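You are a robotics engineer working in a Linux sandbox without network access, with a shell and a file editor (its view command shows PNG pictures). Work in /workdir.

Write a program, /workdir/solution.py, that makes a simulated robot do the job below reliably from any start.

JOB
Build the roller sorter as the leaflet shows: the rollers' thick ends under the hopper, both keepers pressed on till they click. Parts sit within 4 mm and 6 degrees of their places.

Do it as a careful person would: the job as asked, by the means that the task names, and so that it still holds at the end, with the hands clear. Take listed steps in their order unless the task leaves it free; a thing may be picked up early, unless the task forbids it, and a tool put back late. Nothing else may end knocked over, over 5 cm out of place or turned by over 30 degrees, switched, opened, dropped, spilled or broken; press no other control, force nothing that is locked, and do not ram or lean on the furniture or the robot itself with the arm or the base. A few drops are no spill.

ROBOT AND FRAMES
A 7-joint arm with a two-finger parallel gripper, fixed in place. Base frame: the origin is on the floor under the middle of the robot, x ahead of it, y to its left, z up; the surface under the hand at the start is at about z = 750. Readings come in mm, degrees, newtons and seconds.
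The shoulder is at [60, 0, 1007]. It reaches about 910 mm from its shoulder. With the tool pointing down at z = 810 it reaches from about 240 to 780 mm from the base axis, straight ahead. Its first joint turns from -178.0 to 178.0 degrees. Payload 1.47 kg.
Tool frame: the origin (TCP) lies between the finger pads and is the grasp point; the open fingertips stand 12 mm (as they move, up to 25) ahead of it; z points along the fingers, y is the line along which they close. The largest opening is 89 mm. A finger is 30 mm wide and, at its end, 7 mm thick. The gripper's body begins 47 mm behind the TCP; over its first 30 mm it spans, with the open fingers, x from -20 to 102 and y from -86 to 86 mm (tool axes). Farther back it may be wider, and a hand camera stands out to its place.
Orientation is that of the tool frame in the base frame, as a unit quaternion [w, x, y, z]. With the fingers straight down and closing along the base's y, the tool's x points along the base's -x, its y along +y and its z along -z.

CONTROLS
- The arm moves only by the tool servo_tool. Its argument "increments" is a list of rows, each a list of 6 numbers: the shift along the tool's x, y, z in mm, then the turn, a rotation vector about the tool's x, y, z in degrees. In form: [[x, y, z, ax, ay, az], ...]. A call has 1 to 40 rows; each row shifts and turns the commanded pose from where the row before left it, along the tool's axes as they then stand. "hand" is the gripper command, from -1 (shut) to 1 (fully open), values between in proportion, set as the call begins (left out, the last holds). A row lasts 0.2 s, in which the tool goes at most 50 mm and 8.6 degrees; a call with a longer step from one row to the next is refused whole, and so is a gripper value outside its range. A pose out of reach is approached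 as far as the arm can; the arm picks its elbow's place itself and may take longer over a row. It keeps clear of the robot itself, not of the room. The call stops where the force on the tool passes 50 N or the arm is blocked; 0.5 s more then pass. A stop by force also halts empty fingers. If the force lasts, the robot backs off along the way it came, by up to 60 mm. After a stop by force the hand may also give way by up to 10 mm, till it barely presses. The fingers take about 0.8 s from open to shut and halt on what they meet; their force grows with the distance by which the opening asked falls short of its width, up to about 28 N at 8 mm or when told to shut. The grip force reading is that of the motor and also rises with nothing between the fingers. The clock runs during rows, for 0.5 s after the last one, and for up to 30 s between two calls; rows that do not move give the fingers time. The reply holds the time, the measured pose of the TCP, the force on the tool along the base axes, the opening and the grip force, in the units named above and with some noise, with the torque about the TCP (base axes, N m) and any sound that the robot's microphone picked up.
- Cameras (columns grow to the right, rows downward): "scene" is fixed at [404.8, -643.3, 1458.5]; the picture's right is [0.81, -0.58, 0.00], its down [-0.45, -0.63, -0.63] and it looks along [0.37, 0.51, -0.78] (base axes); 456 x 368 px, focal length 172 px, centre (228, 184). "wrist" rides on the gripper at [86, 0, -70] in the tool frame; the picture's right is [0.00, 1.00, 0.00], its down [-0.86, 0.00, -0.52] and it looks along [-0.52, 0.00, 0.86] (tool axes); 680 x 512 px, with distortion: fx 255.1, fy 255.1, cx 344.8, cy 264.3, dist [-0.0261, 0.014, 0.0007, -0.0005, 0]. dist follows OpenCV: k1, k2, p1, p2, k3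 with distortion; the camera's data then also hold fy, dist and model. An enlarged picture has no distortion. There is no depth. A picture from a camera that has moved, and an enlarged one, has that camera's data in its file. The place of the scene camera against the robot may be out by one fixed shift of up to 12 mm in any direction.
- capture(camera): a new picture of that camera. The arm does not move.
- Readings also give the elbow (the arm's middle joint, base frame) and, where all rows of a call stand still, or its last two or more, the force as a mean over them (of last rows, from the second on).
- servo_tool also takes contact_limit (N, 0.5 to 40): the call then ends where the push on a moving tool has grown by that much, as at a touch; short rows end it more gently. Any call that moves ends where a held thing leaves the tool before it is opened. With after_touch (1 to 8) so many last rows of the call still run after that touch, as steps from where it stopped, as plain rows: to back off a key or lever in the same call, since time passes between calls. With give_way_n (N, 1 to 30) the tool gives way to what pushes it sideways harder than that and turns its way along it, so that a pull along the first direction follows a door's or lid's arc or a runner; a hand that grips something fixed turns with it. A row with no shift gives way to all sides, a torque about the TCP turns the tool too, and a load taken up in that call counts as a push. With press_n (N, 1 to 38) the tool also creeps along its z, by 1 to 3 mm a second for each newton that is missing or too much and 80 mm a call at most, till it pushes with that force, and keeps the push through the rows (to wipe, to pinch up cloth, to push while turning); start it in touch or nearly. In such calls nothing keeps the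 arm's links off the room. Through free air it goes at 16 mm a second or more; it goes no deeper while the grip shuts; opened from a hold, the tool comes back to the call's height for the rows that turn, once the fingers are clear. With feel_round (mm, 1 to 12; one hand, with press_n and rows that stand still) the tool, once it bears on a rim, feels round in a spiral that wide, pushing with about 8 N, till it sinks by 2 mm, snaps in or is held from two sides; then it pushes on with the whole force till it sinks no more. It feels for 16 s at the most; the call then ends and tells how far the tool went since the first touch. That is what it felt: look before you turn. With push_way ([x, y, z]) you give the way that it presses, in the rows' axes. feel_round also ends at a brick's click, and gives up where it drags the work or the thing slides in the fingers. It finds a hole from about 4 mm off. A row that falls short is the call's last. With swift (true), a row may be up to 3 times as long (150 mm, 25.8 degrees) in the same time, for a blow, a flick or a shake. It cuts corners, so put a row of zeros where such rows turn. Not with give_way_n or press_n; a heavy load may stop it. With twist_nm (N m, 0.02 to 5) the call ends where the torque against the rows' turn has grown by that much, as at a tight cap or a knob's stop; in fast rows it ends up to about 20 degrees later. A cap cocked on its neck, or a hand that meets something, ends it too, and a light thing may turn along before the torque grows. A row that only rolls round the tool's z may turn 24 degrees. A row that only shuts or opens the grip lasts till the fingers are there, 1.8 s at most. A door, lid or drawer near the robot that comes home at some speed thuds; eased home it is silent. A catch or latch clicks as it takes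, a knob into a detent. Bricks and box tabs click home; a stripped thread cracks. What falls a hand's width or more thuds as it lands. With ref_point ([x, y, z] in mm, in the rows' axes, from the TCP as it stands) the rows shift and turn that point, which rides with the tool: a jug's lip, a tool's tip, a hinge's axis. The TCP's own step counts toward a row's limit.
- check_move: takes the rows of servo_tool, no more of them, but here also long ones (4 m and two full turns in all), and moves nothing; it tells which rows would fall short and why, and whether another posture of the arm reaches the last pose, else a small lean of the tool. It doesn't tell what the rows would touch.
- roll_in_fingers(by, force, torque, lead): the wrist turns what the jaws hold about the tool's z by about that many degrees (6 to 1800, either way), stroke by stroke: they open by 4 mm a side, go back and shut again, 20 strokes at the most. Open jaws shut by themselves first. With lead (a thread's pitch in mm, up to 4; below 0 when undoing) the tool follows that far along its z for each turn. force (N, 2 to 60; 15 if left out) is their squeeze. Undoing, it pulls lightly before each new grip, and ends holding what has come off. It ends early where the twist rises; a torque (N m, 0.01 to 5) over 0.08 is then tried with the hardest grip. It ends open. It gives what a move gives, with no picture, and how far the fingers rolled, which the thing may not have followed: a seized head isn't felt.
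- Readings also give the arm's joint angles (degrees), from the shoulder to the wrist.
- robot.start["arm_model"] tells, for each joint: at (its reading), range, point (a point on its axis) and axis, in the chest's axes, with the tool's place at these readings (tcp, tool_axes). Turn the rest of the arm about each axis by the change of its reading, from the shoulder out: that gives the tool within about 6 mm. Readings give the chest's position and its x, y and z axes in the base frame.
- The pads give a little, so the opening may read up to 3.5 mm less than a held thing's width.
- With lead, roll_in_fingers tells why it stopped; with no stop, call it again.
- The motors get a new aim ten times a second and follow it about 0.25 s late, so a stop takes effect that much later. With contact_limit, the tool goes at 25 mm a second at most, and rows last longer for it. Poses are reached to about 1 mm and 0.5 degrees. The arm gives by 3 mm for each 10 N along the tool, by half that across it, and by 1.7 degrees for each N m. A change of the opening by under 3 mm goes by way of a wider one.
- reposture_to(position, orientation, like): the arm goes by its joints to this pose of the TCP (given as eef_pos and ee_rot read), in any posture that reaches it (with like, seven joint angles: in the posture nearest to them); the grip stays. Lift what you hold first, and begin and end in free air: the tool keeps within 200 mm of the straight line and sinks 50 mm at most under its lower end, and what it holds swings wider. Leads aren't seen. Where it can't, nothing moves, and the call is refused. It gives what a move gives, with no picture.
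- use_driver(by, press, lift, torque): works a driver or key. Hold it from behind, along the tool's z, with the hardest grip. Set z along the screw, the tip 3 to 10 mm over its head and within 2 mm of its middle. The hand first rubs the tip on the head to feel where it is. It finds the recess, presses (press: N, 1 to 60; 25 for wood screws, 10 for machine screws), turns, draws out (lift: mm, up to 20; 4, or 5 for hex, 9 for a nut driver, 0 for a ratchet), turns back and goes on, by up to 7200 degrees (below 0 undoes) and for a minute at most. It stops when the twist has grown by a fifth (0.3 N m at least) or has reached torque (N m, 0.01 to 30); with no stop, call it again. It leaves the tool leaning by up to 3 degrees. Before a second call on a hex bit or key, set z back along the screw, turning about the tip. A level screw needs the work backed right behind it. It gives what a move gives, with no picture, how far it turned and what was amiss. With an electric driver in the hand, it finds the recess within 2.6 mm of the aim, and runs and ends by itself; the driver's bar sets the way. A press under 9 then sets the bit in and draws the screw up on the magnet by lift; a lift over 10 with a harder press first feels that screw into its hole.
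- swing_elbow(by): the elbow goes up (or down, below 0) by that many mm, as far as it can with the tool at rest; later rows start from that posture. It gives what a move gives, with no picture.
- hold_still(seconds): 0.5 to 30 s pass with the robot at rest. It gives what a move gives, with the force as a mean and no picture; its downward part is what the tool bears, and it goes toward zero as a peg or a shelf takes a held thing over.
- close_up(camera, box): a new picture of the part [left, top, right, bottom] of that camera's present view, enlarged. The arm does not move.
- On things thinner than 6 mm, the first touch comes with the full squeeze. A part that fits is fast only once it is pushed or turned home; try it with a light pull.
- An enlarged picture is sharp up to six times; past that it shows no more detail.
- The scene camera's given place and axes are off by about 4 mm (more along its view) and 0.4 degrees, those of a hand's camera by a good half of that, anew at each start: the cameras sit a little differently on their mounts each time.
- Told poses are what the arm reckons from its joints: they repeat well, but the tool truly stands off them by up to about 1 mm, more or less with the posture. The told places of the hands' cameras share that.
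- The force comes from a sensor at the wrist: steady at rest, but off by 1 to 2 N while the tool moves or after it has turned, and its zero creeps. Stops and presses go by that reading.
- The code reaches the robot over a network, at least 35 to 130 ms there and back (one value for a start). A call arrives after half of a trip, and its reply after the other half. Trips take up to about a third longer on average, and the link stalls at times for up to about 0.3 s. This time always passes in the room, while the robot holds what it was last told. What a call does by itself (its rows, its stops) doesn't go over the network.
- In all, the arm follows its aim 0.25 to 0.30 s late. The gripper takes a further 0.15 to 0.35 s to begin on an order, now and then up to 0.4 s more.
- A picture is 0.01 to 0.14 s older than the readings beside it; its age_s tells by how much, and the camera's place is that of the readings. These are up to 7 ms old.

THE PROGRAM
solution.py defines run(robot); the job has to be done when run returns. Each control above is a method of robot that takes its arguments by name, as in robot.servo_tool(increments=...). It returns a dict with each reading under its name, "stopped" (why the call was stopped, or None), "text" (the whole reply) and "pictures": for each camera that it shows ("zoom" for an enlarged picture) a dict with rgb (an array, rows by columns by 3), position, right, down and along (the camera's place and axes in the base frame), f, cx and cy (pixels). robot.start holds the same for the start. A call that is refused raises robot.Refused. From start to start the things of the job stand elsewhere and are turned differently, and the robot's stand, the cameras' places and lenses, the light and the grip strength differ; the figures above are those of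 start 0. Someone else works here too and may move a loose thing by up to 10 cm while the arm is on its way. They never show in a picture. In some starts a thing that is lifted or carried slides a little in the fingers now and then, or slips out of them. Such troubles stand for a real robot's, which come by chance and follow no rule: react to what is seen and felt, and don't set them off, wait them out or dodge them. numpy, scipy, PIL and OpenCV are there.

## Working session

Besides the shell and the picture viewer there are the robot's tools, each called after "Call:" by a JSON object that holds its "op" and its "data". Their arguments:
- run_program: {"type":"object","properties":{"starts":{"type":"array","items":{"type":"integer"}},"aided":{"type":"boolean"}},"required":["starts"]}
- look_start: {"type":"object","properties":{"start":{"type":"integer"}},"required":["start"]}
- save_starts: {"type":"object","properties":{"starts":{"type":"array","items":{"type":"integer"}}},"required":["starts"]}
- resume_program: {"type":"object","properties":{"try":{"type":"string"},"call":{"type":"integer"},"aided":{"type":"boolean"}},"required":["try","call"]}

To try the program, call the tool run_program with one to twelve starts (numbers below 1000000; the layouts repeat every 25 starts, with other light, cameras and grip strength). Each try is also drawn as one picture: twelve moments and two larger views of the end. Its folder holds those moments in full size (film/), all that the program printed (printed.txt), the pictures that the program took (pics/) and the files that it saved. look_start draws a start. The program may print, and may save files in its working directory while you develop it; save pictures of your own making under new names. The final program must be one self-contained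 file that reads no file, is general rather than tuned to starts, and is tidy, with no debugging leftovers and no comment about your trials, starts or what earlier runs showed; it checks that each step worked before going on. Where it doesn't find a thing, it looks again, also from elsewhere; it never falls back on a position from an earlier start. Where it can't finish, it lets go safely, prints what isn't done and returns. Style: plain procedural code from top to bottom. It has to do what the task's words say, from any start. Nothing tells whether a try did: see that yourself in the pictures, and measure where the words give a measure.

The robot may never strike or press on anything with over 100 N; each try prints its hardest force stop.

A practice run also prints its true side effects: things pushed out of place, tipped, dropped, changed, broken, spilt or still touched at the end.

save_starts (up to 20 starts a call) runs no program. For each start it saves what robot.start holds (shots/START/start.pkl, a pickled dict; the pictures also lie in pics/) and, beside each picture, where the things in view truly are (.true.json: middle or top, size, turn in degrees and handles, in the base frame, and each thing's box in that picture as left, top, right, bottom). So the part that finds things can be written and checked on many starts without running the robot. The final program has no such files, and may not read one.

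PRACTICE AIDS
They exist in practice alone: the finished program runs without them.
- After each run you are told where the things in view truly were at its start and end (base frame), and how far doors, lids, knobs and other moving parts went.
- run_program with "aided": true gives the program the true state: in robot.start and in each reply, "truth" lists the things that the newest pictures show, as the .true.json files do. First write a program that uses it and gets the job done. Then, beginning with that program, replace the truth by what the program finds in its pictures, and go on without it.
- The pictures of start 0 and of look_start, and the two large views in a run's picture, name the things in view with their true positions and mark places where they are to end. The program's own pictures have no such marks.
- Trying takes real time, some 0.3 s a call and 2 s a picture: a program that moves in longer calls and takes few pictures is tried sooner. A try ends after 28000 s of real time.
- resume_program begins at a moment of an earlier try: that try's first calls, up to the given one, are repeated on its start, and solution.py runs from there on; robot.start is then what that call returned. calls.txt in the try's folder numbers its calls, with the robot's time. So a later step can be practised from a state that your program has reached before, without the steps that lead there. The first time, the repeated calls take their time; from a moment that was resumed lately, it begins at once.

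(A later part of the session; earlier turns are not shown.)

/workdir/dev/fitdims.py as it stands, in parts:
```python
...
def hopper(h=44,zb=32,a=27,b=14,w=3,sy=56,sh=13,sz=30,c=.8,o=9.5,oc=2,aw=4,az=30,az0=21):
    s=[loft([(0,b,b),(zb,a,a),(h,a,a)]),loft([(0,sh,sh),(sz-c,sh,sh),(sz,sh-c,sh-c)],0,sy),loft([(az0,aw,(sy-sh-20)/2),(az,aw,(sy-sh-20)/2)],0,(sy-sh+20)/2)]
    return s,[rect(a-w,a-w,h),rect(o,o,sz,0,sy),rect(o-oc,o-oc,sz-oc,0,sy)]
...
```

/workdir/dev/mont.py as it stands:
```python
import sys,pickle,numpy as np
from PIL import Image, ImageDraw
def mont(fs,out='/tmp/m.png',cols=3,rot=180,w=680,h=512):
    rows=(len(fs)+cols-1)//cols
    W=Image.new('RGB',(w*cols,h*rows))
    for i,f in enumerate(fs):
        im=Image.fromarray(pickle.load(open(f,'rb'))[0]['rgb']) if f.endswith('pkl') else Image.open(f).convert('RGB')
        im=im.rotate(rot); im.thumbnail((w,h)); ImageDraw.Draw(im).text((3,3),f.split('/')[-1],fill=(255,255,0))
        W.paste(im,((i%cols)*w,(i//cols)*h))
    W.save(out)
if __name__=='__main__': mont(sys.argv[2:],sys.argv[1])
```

View /tmp/m.png

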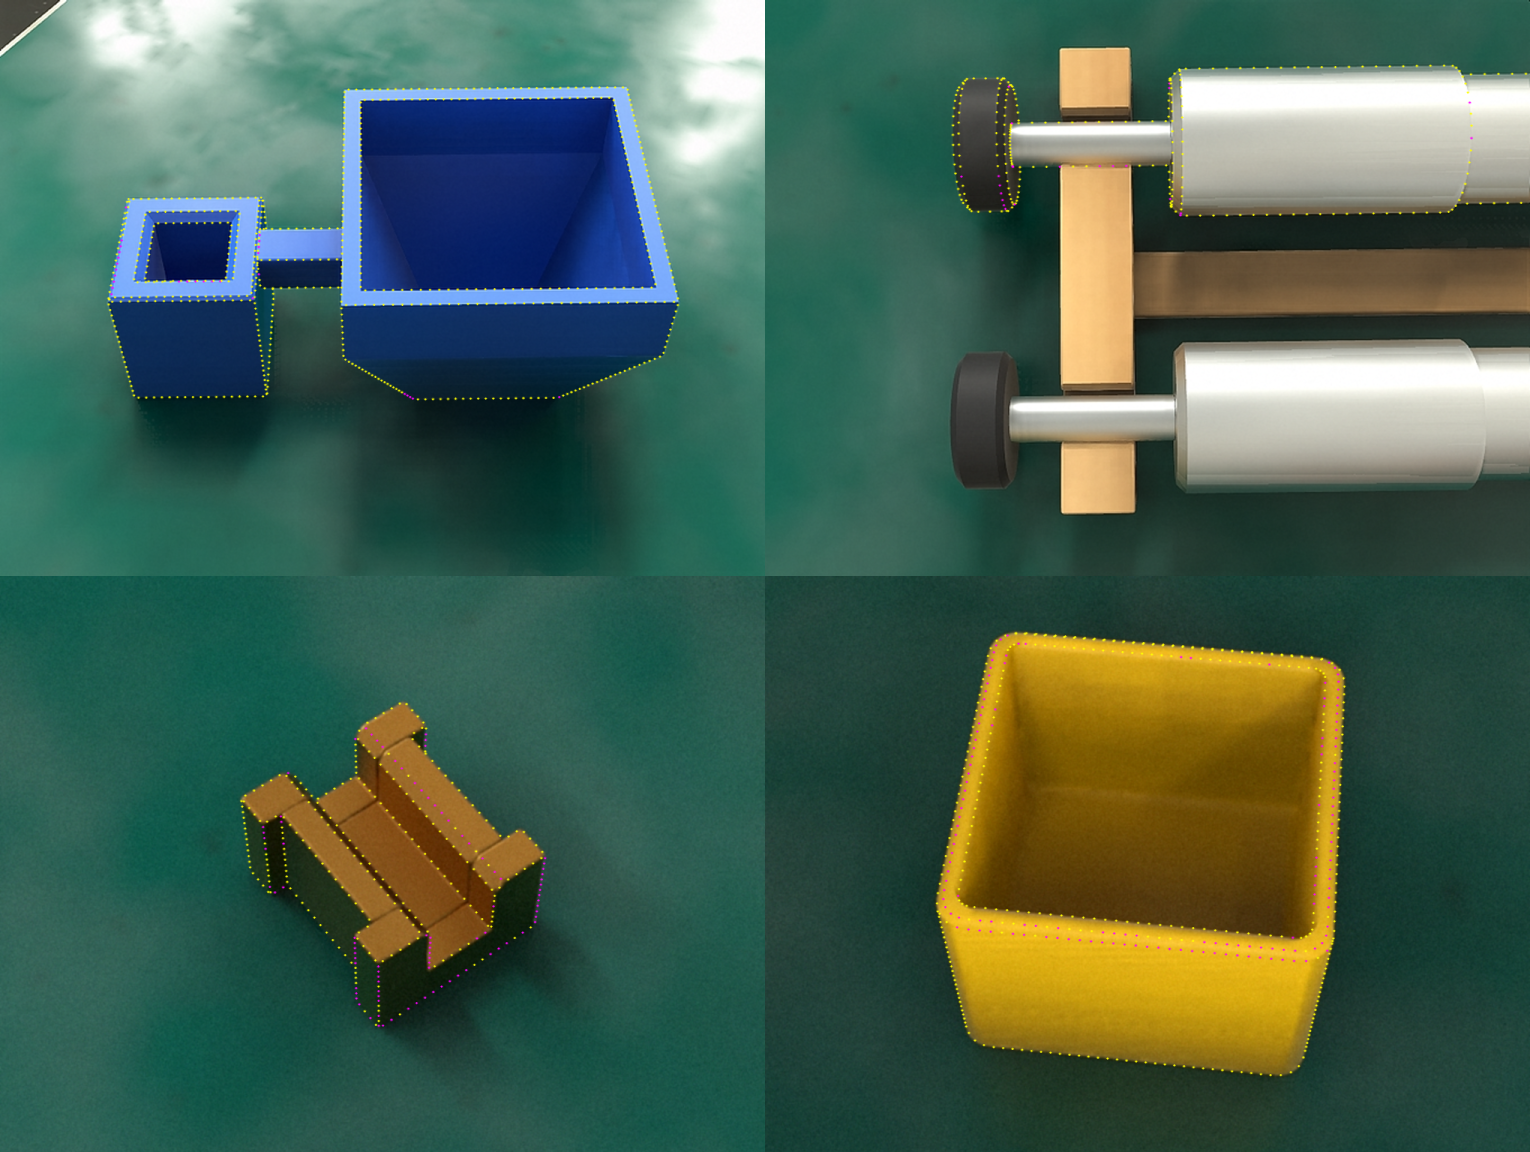

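```bash
cd /workdir; cat > dev/p1_shapes.py <<'EOF'
"""Builds the roller sorter in the leaflet's order: cups, end frames, bearings, rollers, keepers, hopper.

Parts are found by colour and measured by fitting their edges in the wrist camera's pictures. Each
one is gripped, aligned over its seat by sight, set in by feel and then looked at again.
Lengths are in mm and angles in degrees; a pose is a 4 x 4 matrix.
"""
import itertools

import cv2
import numpy as np
from scipy.spatial import ConvexHull
from scipy.spatial.transform import Rotation

X, Y, Z = np.eye(3)
STATE = {}      # the robot, its last readings, the camera's mount, the bench's height, what is held
THINGS = []     # what has been found: dicts with kind, pose and, once built in, seat


# ---------------------------------------------------------------- poses

def pose(place=(0, 0, 0), turn=(0, 0, 0)):
    """The pose at this place, turned by this rotation vector."""
    out = np.eye(4)
    out[:3, :3] = cv2.Rodrigues(np.radians(np.asarray(turn, float)))[0]
    out[:3, 3] = place
    return out


def pose_from_axes(place, axes):
    out = pose(place)
    left, _, right = np.linalg.svd(np.array(axes, float).T)
    out[:3, :3] = left @ right
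    return out


def inverse(frame):
    return np.linalg.inv(frame)


def carry(frame, points):
    """Points given in the frame, in the frame's parent."""
    return np.asarray(points, float) @ frame[:3, :3].T + frame[:3, 3]


def moved(frame, shift=(0, 0, 0), turn=(0, 0, 0), about=None):
    """The frame turned about a point (its origin if left out) and shifted, in its parent's axes."""
    about = frame[:3, 3] if about is None else about
    return pose(about + np.asarray(shift, float), turn) @ pose(-about) @ frame


def turn_between(start, end):
    return np.degrees(Rotation.from_matrix(end[:3, :3] @ start[:3, :3].T).as_rotvec())


def norm(vector):
    return float(np.linalg.norm(vector))


def grid(*axes):
    return np.array(list(itertools.product(*axes)), float)


def span(half, step):
    return np.arange(-int(half / step), int(half / step) + 1) * float(step)


# ---------------------------------------------------------------- shapes

def ring(z, half_x, half_y, x=0.0, y=0.0, radius=0.0):
    """The corners of a level rectangle, rounded if it has a radius."""
    steps = np.radians(np.linspace(0, 90, 5)) if radius else [0.0]
    return np.array([[x + sx * (half_x - radius) + radius * np.cos(a + k * np.pi / 2),
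                      y + sy * (half_y - radius) + radius * np.sin(a + k * np.pi / 2), z]
                     for k, (sx, sy) in enumerate([(1, 1), (-1, 1), (-1, -1), (1, -1)]) for a in steps])


def block(levels, x=0.0, y=0.0):
    """A convex solid through level rectangles, each given as (z, half x, half y)."""
    return np.vstack([ring(*level, x, y) for level in levels])


def bar(outline, x_from, x_to):
    """A convex outline in y and z, drawn out along x."""
    return np.array([[x, y, z] for x in (x_from, x_to) for y, z in outline], float)


def drum(sections):
    """A round solid about the x axis, through sections given as (x, radius)."""
    angles = np.arange(24) * np.pi / 12
    return np.array([[x, r * np.cos(a), r * np.sin(a)] for x, r in sections for a in angles])


def depth_outside(planes, points):
    """How far each point lies outside a convex solid, at the least; below 0 inside."""
    return (points @ planes[:, :3].T + planes[:, 3]).max(axis=1)


def make_body(solids, pitch):
    """Convex solids with their face planes, and points about a pitch apart on their outer skin."""
    hulls = [ConvexHull(corners) for corners in solids]
    planes = [np.unique(hull.equations.round(5), axis=0) for hull in hulls]
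    skin = [np.zeros((0, 6))]
    for corners, faces in zip(solids, planes):
        for face in faces:
            rim = corners[np.abs(corners @ face[:3] + face[3]) < 0.02]
            axes = np.linalg.svd(face[None, :3])[2][1:]
            flat = rim @ axes.T
            lines = [np.linspace(a, b, int((b - a) / pitch) + 2) for a, b in zip(flat.min(0), flat.max(0))]
            points = np.vstack([rim, grid(*lines) @ axes - face[3] * face[:3]])
            points = points[depth_outside(faces, points) < 0.05]
            points = points[np.min([depth_outside(p, points + 0.3 * face[:3]) for p in planes], axis=0) > 0]
            skin.append(np.hstack([points, np.tile(face[:3], (len(points), 1))]))
    skin, corners = np.vstack(skin), np.vstack(solids)
    middle = (corners.min(axis=0) + corners.max(axis=0)) / 2
    return {"solids": solids, "hulls": hulls, "planes": planes, "skin": skin[:, :3], "normals": skin[:, 3:],
            "corners": corners, "middle": middle, "radius": np.linalg.norm(corners - middle, axis=1).max()}


def make_shape(solids, loops=(), pitch=2.0, round_above=0.9):
    """A body with points along its edges and along loops (holes, labels) on its top faces.

    Edges whose faces meet at a cosine over round_above are round: they show only as an outline.
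    """
    shape = make_body(solids, 2 * pitch)
    lines = [(loop[i - 1], loop[i], Z, Z) for loop in loops for i in range(len(loop))]
    for corners, hull in zip(solids, shape["hulls"]):
        for face, neighbours in enumerate(hull.neighbors):
            for k, other in enumerate(neighbours):
                one, two = hull.equations[face, :3], hull.equations[other, :3]
                if other > face and one @ two < 0.9999:
                    lines.append((*corners[np.delete(hull.simplices[face], k)], one, two))
    rows = []
    for start, end, one, two in lines:
        count = max(1, round(norm(end - start) / pitch))
        rows += [np.r_[start + (end - start) * (i + 0.5) / count, (end - start) / norm(end - start), one, two,
                       min(1.0, norm(end - start) / pitch)] for i in range(count)]
    points, along, one, two, share = np.split(np.array(rows), [3, 6, 9, 12], axis=1)
    filled = 0      # how many sixteenths of a small circle round the edge lie inside: 8 at a flush joint
    for angle in (np.arange(16) + 0.5) * np.pi / 8:
        probe = points + 0.15 * (np.cos(angle) * one + np.sin(angle) * np.cross(along, one))
        filled = filled + (np.min([depth_outside(p, probe) for p in shape["planes"]], axis=0) < 0)
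    cosine = (one * two).sum(axis=1)
    on_loop = cosine > 0.99999
    rounded = (cosine > round_above) & ~on_loop
    keep = on_loop | (filled < 8) | (rounded & (filled == 8))
    shape.update(edges=points[keep], along=along[keep], one=one[keep], two=two[keep], on_loop=on_loop[keep],
                 rounded=rounded[keep], share=share[keep, 0], bevel=(cosine[keep] > 0.5) & ~on_loop[keep])
    return shape


def bed_shape():
    solids = [block([(0, 145, 72), (17, 145, 72)]), block([(17, 11, 11), (103, 11, 11)], -68, 56),
              block([(103, 7, 7), (132, 7, 7), (134, 5, 5)], -68, 56)]
    loops = [ring(17 - c, 12 - c, 44 - c, x) for x in (-112, 112) for c in (0, 1.5)]
    loops += [ring(17 - c, 29.1 - c, 28.1 - c, x) for x in (-63, 0, 63) for c in (0, 1.5)]
    loops += [ring(17.2, 23, 7, x, -50) for x in (-63, 0, 63)]
    return make_shape(solids, loops, pitch=4.0)


def cup_shape():
    walls = [ring(z, 27 - c, 26 - c, radius=4.4 - c) for z, c in [(0, 1), (1, 0), (40.8, 0), (41.7, 0.9)]]
    return make_shape([np.vstack(walls)], [ring(41.3, 24.1, 23.1, radius=2.0)], round_above=0.6)


def frame_shape():
    solids = [block([(0, 10, 42), (62, 10, 42)]), block([(82, 4, 5.5), (91.5, 4, 5.5), (93, 2.5, 4)]),
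              bar([(-8.5, 62), (8.5, 62), (8.5, 80.5), (7, 82), (-7, 82), (-8.5, 80.5)], -10, 10)]
    solids += [bar([(s * 31.5, 62), (s * 42, 62), (s * 42, 82), (s * 33, 82), (s * 31.5, 80.5)], -10, 10)
               for s in (1, -1)]
    return make_shape(solids)


def bearing_shape():
    solids = []
    for x_from, x_to, half in [(-16, -10.6, 14), (-10.6, 10.6, 11), (10.6, 16, 14)]:
        solids.append(bar([(-half, 0), (half, 0), (half, 8), (-half, 8)], x_from, x_to))
        solids += [bar([(s * 5.4, 8), (s * half, 8), (s * half, 19.4), (s * 6.9, 19.4), (s * 5.4, 17.9)],
                       x_from, x_to) for s in (1, -1)]
    return make_shape(solids, pitch=1.2)


def roller_shape():
    return make_shape([drum(sections) for sections in [
        [(-142, 13.5), (-140.5, 15), (-132.5, 15), (-131, 13.5)], [(-131, 5), (128, 5), (129, 4)],
        [(-95, 14.5), (-93, 16.5), (-32, 16.5)], [(-32, 14.5), (32, 14.5)], [(32, 12), (93, 12), (95, 10)]]],
        pitch=3.0)


def keeper_shape():
    return make_shape([block([(0, 10, 42), (11.3, 10, 42), (12, 9.3, 41.3)])],
                      [ring(12, 5.4, 6.9), ring(10.9, 4.3, 5.8)], pitch=1.5)


def hopper_shape():
    return make_shape([block([(0, 14, 14), (30, 27, 27), (44, 27, 27)]), block([(22, 4, 11), (30, 4, 11)], 0, 32),
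                       block([(0, 13, 13), (29.4, 13, 13), (30, 12.4, 12.4)], 0, 56)],
                      [ring(44, 24, 24), ring(30, 8.9, 8.9, 0, 56), ring(28.5, 7.4, 7.4, 0, 56)])


def rest_shape():
    return make_shape([block([(0, 8, 52), (26, 8, 52)], x) for x in (-112, 112)] + [block([(0, 104, 8), (8, 104, 8)])],
                      pitch=3.0)


def fingertip(gap):
    """How far the fingertips stand ahead of the TCP: they swing forward as they shut."""
    return np.sqrt(55.0 ** 2 - (gap / 2 - 9) ** 2) - 30.0


def hand_body(gap):
    """The gripper with its camera and wrist in the tool frame, at this opening."""
    gap = round(float(gap))
    if gap not in HANDS:
        tip, pad = fingertip(gap), gap / 2
        solids = [block([(-47, 20, 50), (-100, 38, 60), (-150, 40, 50)]), block([(-150, 48, 48), (-300, 55, 55)]),
                  block([(-52, 19, 20), (-100, 19, 20)], 85), bar([(-9, -72), (9, -72), (9, -130), (-9, -130)], 20, 80)]
        for s in (1, -1):
            solids.append(bar([(s * pad, tip), (s * (pad + 7), tip), (s * (pad + 13), tip - 36),
                               (s * pad, tip - 36)], -15, 15))
            solids.append(bar([(s * pad, tip - 36), (s * (pad + 16), tip - 36), (s * (pad + 42), tip - 66),
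                               (s * 55, -100), (s * min(pad, 14), -60)], -19, 19))
        HANDS[gap] = make_body(solids, 6.0)
    return HANDS[gap]


HANDS = {}
CUP = cup_shape()
SHAPES = {"bed": bed_shape(), "red cup": CUP, "green cup": CUP, "yellow cup": CUP, "frame": frame_shape(),
          "bearing": bearing_shape(), "roller": roller_shape(), "keeper": keeper_shape(),
          "hopper": hopper_shape(), "rest": rest_shape()}
EOF
cat > dev/p2_arm.py <<'EOF'


# ---------------------------------------------------------------- the arm

def read(reply):
    """Takes in a reply's readings."""
    w, x, y, z = reply["ee_rot"]
    tool = pose_from_axes(reply["eef_pos"], Rotation.from_quat([x, y, z, w]).as_matrix().T)
    STATE.update(tool=tool, gap=reply["grip_width"], joints=np.array(reply["joint angles"], float),
                 force=np.array(reply["contact_force"], float))
    return reply


def learn_arm(start):
    model, chest = start["arm_model"], pose_from_axes(start["chest position"], start["chest axes"])
    axes = np.array(model["axis"]) @ chest[:3, :3].T
    STATE["arm"] = {"at": np.array(model["at"]), "range": np.array(model["range"]),
                    "points": carry(chest, model["point"]), "axes": axes / np.linalg.norm(axes, axis=1)[:, None],
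                    "tool": chest @ pose_from_axes(model["tcp"], model["tool_axes"])}


def arm_at(joints):
    """The tool's pose at these joint angles, and a point and the direction of each joint's axis."""
    arm, frame, points, axes = STATE["arm"], np.eye(4), [], []
    for point, axis, change in zip(arm["points"], arm["axes"], joints - arm["at"]):
        points.append(carry(frame, point))
        axes.append(frame[:3, :3] @ axis)
        step = pose(turn=axis * change)
        step[:3, 3] = point - step[:3, :3] @ point
        frame = frame @ step
    return frame @ arm["tool"], np.array(points), np.array(axes)


def solve_arm(tool, joints, elbow_out):
    """Joint angles near the given ones for this pose, with the elbow so far out to the side; or None."""
    side = np.cross(Z, carry(tool, [0, 0, -WRIST_BACK]) - STATE["arm"]["points"][0])
    side /= norm(side)
    for _ in range(40):
        now, points, axes = arm_at(joints)
        error = np.r_[tool[:3, 3] - now[:3, 3], 300 * np.radians(turn_between(now, tool)),
                      0.2 * (elbow_out - side @ (points[3] - points[0]))]
        if norm(error[:6]) < 0.2 and abs(error[6]) < 2:
            return joints
        elbow = 0.2 * np.cross(axes, points[3] - points) @ side * (np.arange(7) < 3)
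        slope = np.vstack([np.cross(axes, now[:3, 3] - points).T, 300 * axes.T, elbow])
        step = np.degrees(np.linalg.solve(slope.T @ slope + 40 * np.eye(7), slope.T @ error))
        joints = joints + step * min(1.0, 25 / np.abs(step).max())
    return None


def in_reach(tool):
    """Whether the wrist is neither too far from the shoulder nor too near it."""
    to_wrist = carry(tool, [0, 0, -WRIST_BACK]) - STATE["arm"]["points"][0]
    along = to_wrist @ tool[:3, 2]
    across = np.sqrt(max(to_wrist @ to_wrist - along ** 2, 0.0))
    return 170 < np.hypot(along, across - WRIST_ASIDE) < ARM_LENGTH


def postures(tools):
    """One elbow-up posture for each of these nearby poses, all on one branch and clear of the joints' ends."""
    if not all(in_reach(tool) for tool in tools):
        return None
    low, high = STATE["arm"]["range"].T
    ahead = tools[0][:3, 3] - STATE["arm"]["points"][0]
    bearing = np.degrees(np.arctan2(ahead[1], ahead[0]))
    roll = bearing - np.degrees(np.arctan2(-tools[0][0, 1], tools[0][1, 1])) - 180
    for elbow_out in (0, 45, -45, 90, -90, 140, -140):
        joints, found = np.array([bearing, 20, 0, 90, 0, 70, (roll + 180) % 360 - 180]), []
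        for tool in tools:
            joints = solve_arm(tool, joints, elbow_out)
            if joints is None:
                break
            if not found:
                joints[6] = (joints[6] + 180) % 360 - 180
            if np.any(joints < low + 8) or np.any(joints > high - 8) or not 12 < joints[5] < 135:
                break
            found.append(joints)
        if len(found) == len(tools):
            return found
    return None


def line_to(start, end, step, turn_step=8.0):
    """Poses along the straight way from start (left out) to end."""
    shift, turn = end[:3, 3] - start[:3, 3], turn_between(start, end)
    count = int(max(1, np.ceil(norm(shift) / step), np.ceil(norm(turn) / turn_step)))
    return [moved(start, shift * k / count, turn * k / count) for k in range(1, count + 1)]


def follow(path, **options):
    """Servos through the poses. Gives the last reply; STATE["aim"] keeps the commanded pose."""
    for first in range(0, len(path), 40):
        rows, before = [], STATE["aim"]
        for tool in path[first:first + 40]:
            step = inverse(before) @ tool
            rows.append(np.r_[step[:3, 3], turn_between(np.eye(4), step)].round(3).tolist())
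            before = tool
        reply = read(STATE["robot"].servo_tool(increments=rows, **options))
        off = norm(before[:3, 3] - STATE["tool"][:3, 3]) > 2.5 or norm(turn_between(before, STATE["tool"])) > 1.2
        STATE["aim"] = STATE["tool"] if off or reply["stopped"] else before
        if off or reply["stopped"]:
            break
    return reply


def move(tool, step=30.0, **options):
    return follow(line_to(STATE["aim"], tool, step), **options)


def is_at(tool, within=3.0):
    return norm(tool[:3, 3] - STATE["tool"][:3, 3]) < within and norm(turn_between(tool, STATE["tool"])) < 2


def set_gap(gap):
    """Opens the fingers to this gap, or shuts them with the full squeeze at 0."""
    return follow([STATE["aim"]] * 2, hand=float(np.clip(2 * gap / FULL_GAP - 1, -1, 1)))


def reposture(tool, joints):
    x, y, z, w = Rotation.from_matrix(tool[:3, :3]).as_quat()
    try:
        read(STATE["robot"].reposture_to(position=tool[:3, 3].tolist(), orientation=[w, x, y, z],
                                         like=joints.tolist()))
    except STATE["robot"].Refused:
        return
    STATE["aim"] = tool if is_at(tool, 1.5) else STATE["tool"]


FULL_GAP = 88.8
WRIST_BACK, WRIST_ASIDE, ARM_LENGTH = 247.0, 76.0, 640.0
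EOF
cat > /tmp/main.py <<'EOF'
import pickle
def survey_pose(bearing,reach,lean):
    out=pose(turn=Z*bearing)
    tool=out@pose([reach,0,1060],-Y*lean)@pose(turn=X*180)
    return moved(tool,[60,0,0])
def run(robot):
    STATE['robot']=robot; read(robot.start); learn_arm(robot.start); STATE['aim']=STATE['tool']
    data={'start':robot.start,'views':[]}; done=[]
    for b,r,l in [(30,420,15),(33,640,31),(0,620,31),(-36,640,31),(-30,420,15)]:
        T=survey_pose(b,r,l); q=postures([T])[0]; reposture(T,q); print(q.round(0),STATE['joints'],is_at(T))
        r=robot.capture(camera='wrist'); p=r['pictures']['wrist']; v={'wide':p,'truth':r['truth'],'zooms':[],'tool':STATE['tool']}
        for t in r['truth']:
            d=np.array(t['centre'])-p['position']; z=d@p['along']; u=p['cx']+p['f']*d@p['right']/z; w=p['cy']+p['f']*d@p['down']/z
            if z<50 or not(130<u<550 and 70<w<310) or (t['name'],t['centre']) in done or t['name'] not in('sorter bed','end frame','bronze bearing','stepped roller','orange keeper','blue hopper') and 'catch cup' not in t['name']: continue
            done.append((t['name'],t['centre'])); h=max(43,p['f']*(np.linalg.norm(t['size'])/2+15)/z)
            zp=robot.close_up(camera='wrist',box=[int(max(0,u-h*1.33)),int(max(0,w-h)),int(min(680,u+h*1.33)),int(min(512,w+h))])['pictures']['zoom']
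            v['zooms'].append((t,zp))
        data['views'].append(v)
    pickle.dump(data,open('survey.pkl','wb'))
    seen={}
    for v in data['views']:
        for t in v['truth']: seen[t['name'],tuple(t['centre'])]=t
    print([(t['name'],t['centre'],t['size'],t['yaw']) for t in seen.values() if (t['name'],t['centre']) not in done])
EOF
cat dev/p1_shapes.py dev/p2_arm.py /tmp/main.py > solution.py; time python3 -c "
import solution as s
for k,v in s.SHAPES.items(): print(k,len(v['edges']),len(v['skin']),sum(len(p) for p in v['planes']))
print(len(s.hand_body(40)['skin']))"
```

```text
bed 1264 2294 22
red cup 966 1738 62
green cup 966 1738 62
yellow cup 966 1738 62
frame 582 1983 38
bearing 508 1478 60
roller 2496 1697 250
keeper 506 1016 10
hopper 782 1596 26
rest 658 1380 18
5177
real	0m1.288s
user	0m1.336s
sys	0m0.112s
```

Call:
{"op": "run_program", "data": {"starts": [26,52,78], "aided": true}}

```text
start 26: the program ran to its end; ended at 13 s after 25 calls; force stops 0; side effects: none; picture: runs/005_start26/film.png
truly, at the start (base frame, mm): sorter bed middle [553.0, -79.0, 817.0], turned 180.0 degrees; red catch cup middle [643.0, -502.0, 771.0], turned -14.0 degrees; green catch cup middle [441.0, -340.0, 771.0], turned -54.0 degrees; yellow catch cup middle [744.0, -137.0, 771.0], turned 97.0 degrees; end frame middle [647.0, 172.0, 796.0], turned -86.0 degrees; bronze bearing middle [765.0, 327.0, 760.0], turned 150.0 degrees; bronze bearing middle [705.0, 110.0, 760.0], turned 160.0 degrees; end frame middle [612.0, 241.0, 796.0], turned -63.0 degrees; bronze bearing middle [592.0, 319.0, 760.0], turned -49.0 degrees; bronze bearing middle [556.0, 382.0, 760.0], turned 171.0 degrees; stepped roller middle [723.0, -244.0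, 773.0], turned 74.0 degrees; stepped roller middle [707.0, -304.0, 773.0], turned 74.0 degrees; blue hopper middle [786.0, 98.0, 772.0], turned -15.0 degrees; orange keeper middle [768.0, -15.0, 756.0], turned 155.0 degrees; orange keeper middle [588.0, 94.0, 756.0], turned 159.0 degrees; roller rest middle [721.0, -275.0, 763.0], turned -16.0 degrees
truly, at the end (base frame, mm): sorter bed middle [553.0, -79.0, 817.0], turned 180.0 degrees; red catch cup middle [643.0, -502.0, 771.0], turned -14.0 degrees; green catch cup middle [441.0, -340.0, 771.0], turned -54.0 degrees; yellow catch cup middle [744.0, -137.0, 771.0], turned 97.0 degrees; end frame middle [647.0, 172.0, 796.0], turned -86.0 degrees; bronze bearing middle [765.0, 327.0, 760.0], turned 150.0 degrees; bronze bearing middle [705.0, 110.0, 760.0], turned 160.0 degrees; end frame middle [612.0, 241.0, 796.0], turned -63.0 degrees; bronze bearing middle [592.0, 319.0, 760.0], turned -49.0 degrees; bronze bearing middle [556.0, 382.0, 760.0], turned 171.0 degrees; stepped roller middle [723.0, -244.0, 773.0], turned 74.0 degrees; stepped roller middle [707.0, -304.0, 773.0], turned 74.0 degrees; blue hopper middle [786.0, 98.0, 772.0], turned -15.0 degrees; orange keeper middle [768.0, -15.0, 756.0], turned 155.0 degrees; orange keeper middle [588.0, 94.0, 756.0], turned 159.0 degrees; roller rest middle [721.0, -275.0, 763.0], turned -16.0 degrees
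[ 30. -23.   0. 129.   0.  59.  -0.] [ 28.6 -23.4   1.3 129.2   0.4  59.2  -0.4] True
[ 33.  10.  -0. 102.   0.  37.  -0.] [ 29.6   9.9   3.7 101.7  -1.   37.6   0.7] True
[ -0.   6.  -0. 107.   0.  36.  -0.] [  1.3   5.8  -1.  106.9  -0.3  36.1   0.4] True
[-36.  10.  -0. 102.   0.  37.  -0.] [-34.8   9.4  -1.3 102.4   0.3  37.1  -0.3] True
[-30. -23.   0. 129.   0.  59.  -0.] [-30.6 -23.2   0.5 128.9   0.3  59.4  -0.4] True
[('leaflet', [982.0, -10.0, 883.0], [420.0, 193.0, 265.0], -90.0), ('roller rest', [721.0, -275.0, 763.0], [240.0, 104.0, 26.0], -16.0), ('burnt lamp', [565.0, -630.0, 763.0], [30.0, 30.0, 26.0], -90.0)]

start 52: the program ran to its end; ended at 13 s after 25 calls; force stops 0; side effects: none; picture: runs/005_start52/film.png
truly, at the start (base frame, mm): sorter bed middle [506.0, -90.0, 817.0], turned 23.0 degrees; red catch cup middle [732.0, -448.0, 771.0], turned 153.0 degrees; green catch cup middle [478.0, -429.0, 771.0], turned -80.0 degrees; yellow catch cup middle [626.0, -469.0, 771.0], turned 35.0 degrees; end frame middle [593.0, 128.0, 796.0], turned -69.0 degrees; bronze bearing middle [851.0, 308.0, 760.0], turned 162.0 degrees; bronze bearing middle [427.0, 355.0, 760.0], turned 112.0 degrees; end frame middle [507.0, 217.0, 796.0], turned -112.0 degrees; bronze bearing middle [706.0, 294.0, 760.0], turned 138.0 degrees; bronze bearing middle [560.0, 321.0, 760.0], turned -38.0 degrees; stepped roller middle [560.0, -276.0, 773.0], turned 79.0 degrees; stepped roller middle [548.0, -337.0, 773.0], turned 79.0 degrees; blue hopper middle [738.0, 147.0, 772.0], turned -39.0 degrees; orange keeper middle [744.0, -79.0, 756.0], turned 137.0 degrees; orange keeper middle [423.0, 93.0, 756.0], turned -134.0 degrees;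 roller rest middle [560.0, -307.0, 763.0], turned -11.0 degrees
truly, at the end (base frame, mm): sorter bed middle [506.0, -90.0, 817.0], turned 23.0 degrees; red catch cup middle [732.0, -448.0, 771.0], turned 153.0 degrees; green catch cup middle [478.0, -429.0, 771.0], turned -80.0 degrees; yellow catch cup middle [626.0, -469.0, 771.0], turned 35.0 degrees; end frame middle [593.0, 128.0, 796.0], turned -69.0 degrees; bronze bearing middle [851.0, 308.0, 760.0], turned 162.0 degrees; bronze bearing middle [427.0, 355.0, 760.0], turned 112.0 degrees; end frame middle [507.0, 217.0, 796.0], turned -112.0 degrees; bronze bearing middle [706.0, 294.0, 760.0], turned 138.0 degrees; bronze bearing middle [560.0, 321.0, 760.0], turned -38.0 degrees; stepped roller middle [560.0, -276.0, 773.0], turned 79.0 degrees; stepped roller middle [548.0, -337.0, 773.0], turned 79.0 degrees; blue hopper middle [738.0, 147.0, 772.0], turned -39.0 degrees; orange keeper middle [744.0, -79.0, 756.0], turned 137.0 degrees; orange keeper middle [423.0, 93.0, 756.0], turned -134.0 degrees; roller rest middle [560.0, -307.0, 763.0], turned -11.0 degrees
[ 30. -23.   0. 129.  -0.  59.   0.] [ 28.1 -23.4   1.7 129.1   0.8  59.2  -0.5] True
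[ 33.  10.   0. 102.  -0.  37.   0.] [ 29.2   9.8   4.2 101.8  -1.6  37.6   1.1] True
[  0.   6.  -0. 107.  -0.  36.   0.] [  1.2   5.7  -1.3 107.    0.4  36.3  -0.2] True
[-36.  10.   0. 102.  -0.  37.   0.] [-35.1   9.6  -1.  102.    1.   37.5  -0.9] True
[-30. -23.   0. 129.  -0.  59.   0.] [-31.  -23.3   0.7 129.    0.5  59.3  -0.4] True
[('leaflet', [920.0, -168.0, 883.0], [420.0, 193.0, 265.0], -89.0), ('roller rest', [560.0, -307.0, 763.0], [240.0, 104.0, 26.0], -11.0)]

start 78: the program ran to its end; ended at 12 s after 25 calls; force stops 0; side effects: none; picture: runs/005_start78/film.png
truly, at the start (base frame, mm): sorter bed middle [563.0, 2.0, 817.0], turned -86.0 degrees; red catch cup middle [726.0, -421.0, 771.0], turned -115.0 degrees; green catch cup middle [378.0, -388.0, 771.0], turned 8.0 degrees; yellow catch cup middle [620.0, -368.0, 771.0], turned 108.0 degrees; end frame middle [534.0, 232.0, 796.0], turned -88.0 degrees; bronze bearing middle [463.0, 418.0, 760.0], turned -163.0 degrees; bronze bearing middle [385.0, 261.0, 760.0], turned 54.0 degrees; end frame middle [402.0, 152.0, 796.0], turned -70.0 degrees; bronze bearing middle [777.0, 387.0, 760.0], turned 178.0 degrees; bronze bearing middle [678.0, 256.0, 760.0], turned -111.0 degrees; stepped roller middle [591.0, -210.0, 773.0], turned 100.0 degrees; stepped roller middle [601.0, -271.0, 773.0], turned 100.0 degrees; blue hopper middle [741.0, 148.0, 772.0], turned -69.0 degrees; orange keeper middle [422.0, 338.0, 756.0], turned -112.0 degrees; orange keeper middle [755.0, 273.0, 756.0], turned 121.0 degrees
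truly, at the end (base frame, mm): sorter bed middle [563.0, 2.0, 817.0], turned -86.0 degrees; red catch cup middle [726.0, -421.0, 771.0], turned -115.0 degrees; green catch cup middle [378.0, -388.0, 771.0], turned 8.0 degrees; yellow catch cup middle [620.0, -368.0, 771.0], turned 108.0 degrees; end frame middle [534.0, 232.0, 796.0], turned -88.0 degrees; bronze bearing middle [463.0, 418.0, 760.0], turned -163.0 degrees; bronze bearing middle [385.0, 261.0, 760.0], turned 54.0 degrees; end frame middle [402.0, 152.0, 796.0], turned -70.0 degrees; bronze bearing middle [678.0, 256.0, 760.0], turned -111.0 degrees; stepped roller middle [591.0, -210.0, 773.0], turned 100.0 degrees; stepped roller middle [601.0, -271.0, 773.0], turned 100.0 degrees; blue hopper middle [741.0, 148.0, 772.0], turned -69.0 degrees; orange keeper middle [422.0, 338.0, 756.0], turned -112.0 degrees; orange keeper middle [755.0, 273.0, 756.0], turned 121.0 degrees; roller rest middle [602.0, -239.0, 763.0], turned 10.0 degrees
[ 30. -23.   0. 129.   0.  59.   0.] [ 29.3 -23.4   0.6 129.1   0.3  59.3  -0.2] True
[ 33.  10.  -0. 102.  -0.  37.   0.] [ 30.4   9.8   2.9 101.8  -1.   37.6   0.6] True
[  0.   6.  -0. 107.  -0.  36.   0.] [ -0.3   5.9   0.2 106.7   0.4  36.7  -0.4] True
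[-36.  10.  -0. 102.  -0.  37.   0.] [-34.1   9.6  -1.9 102.1   0.6  37.3  -0.4] True
[-30. -23.   0. 129.  -0.  59.   0.] [-3.010e+01 -2.340e+01  1.000e-01  1.292e+02 -1.000e-01  5.910e+01
  0.000e+00] True
[('leaflet', [916.0, 16.0, 883.0], [420.0, 193.0, 265.0], -90.0), ('roller rest', [602.0, -239.0, 763.0], [240.0, 104.0, 26.0], 10.0)]
```

```bash
cd /workdir; R=$(ls -d runs/*start52|tail -1); python3 dev/mont.py /tmp/m.png $R/pics/*wrist.png
```

```text
(no output)
```

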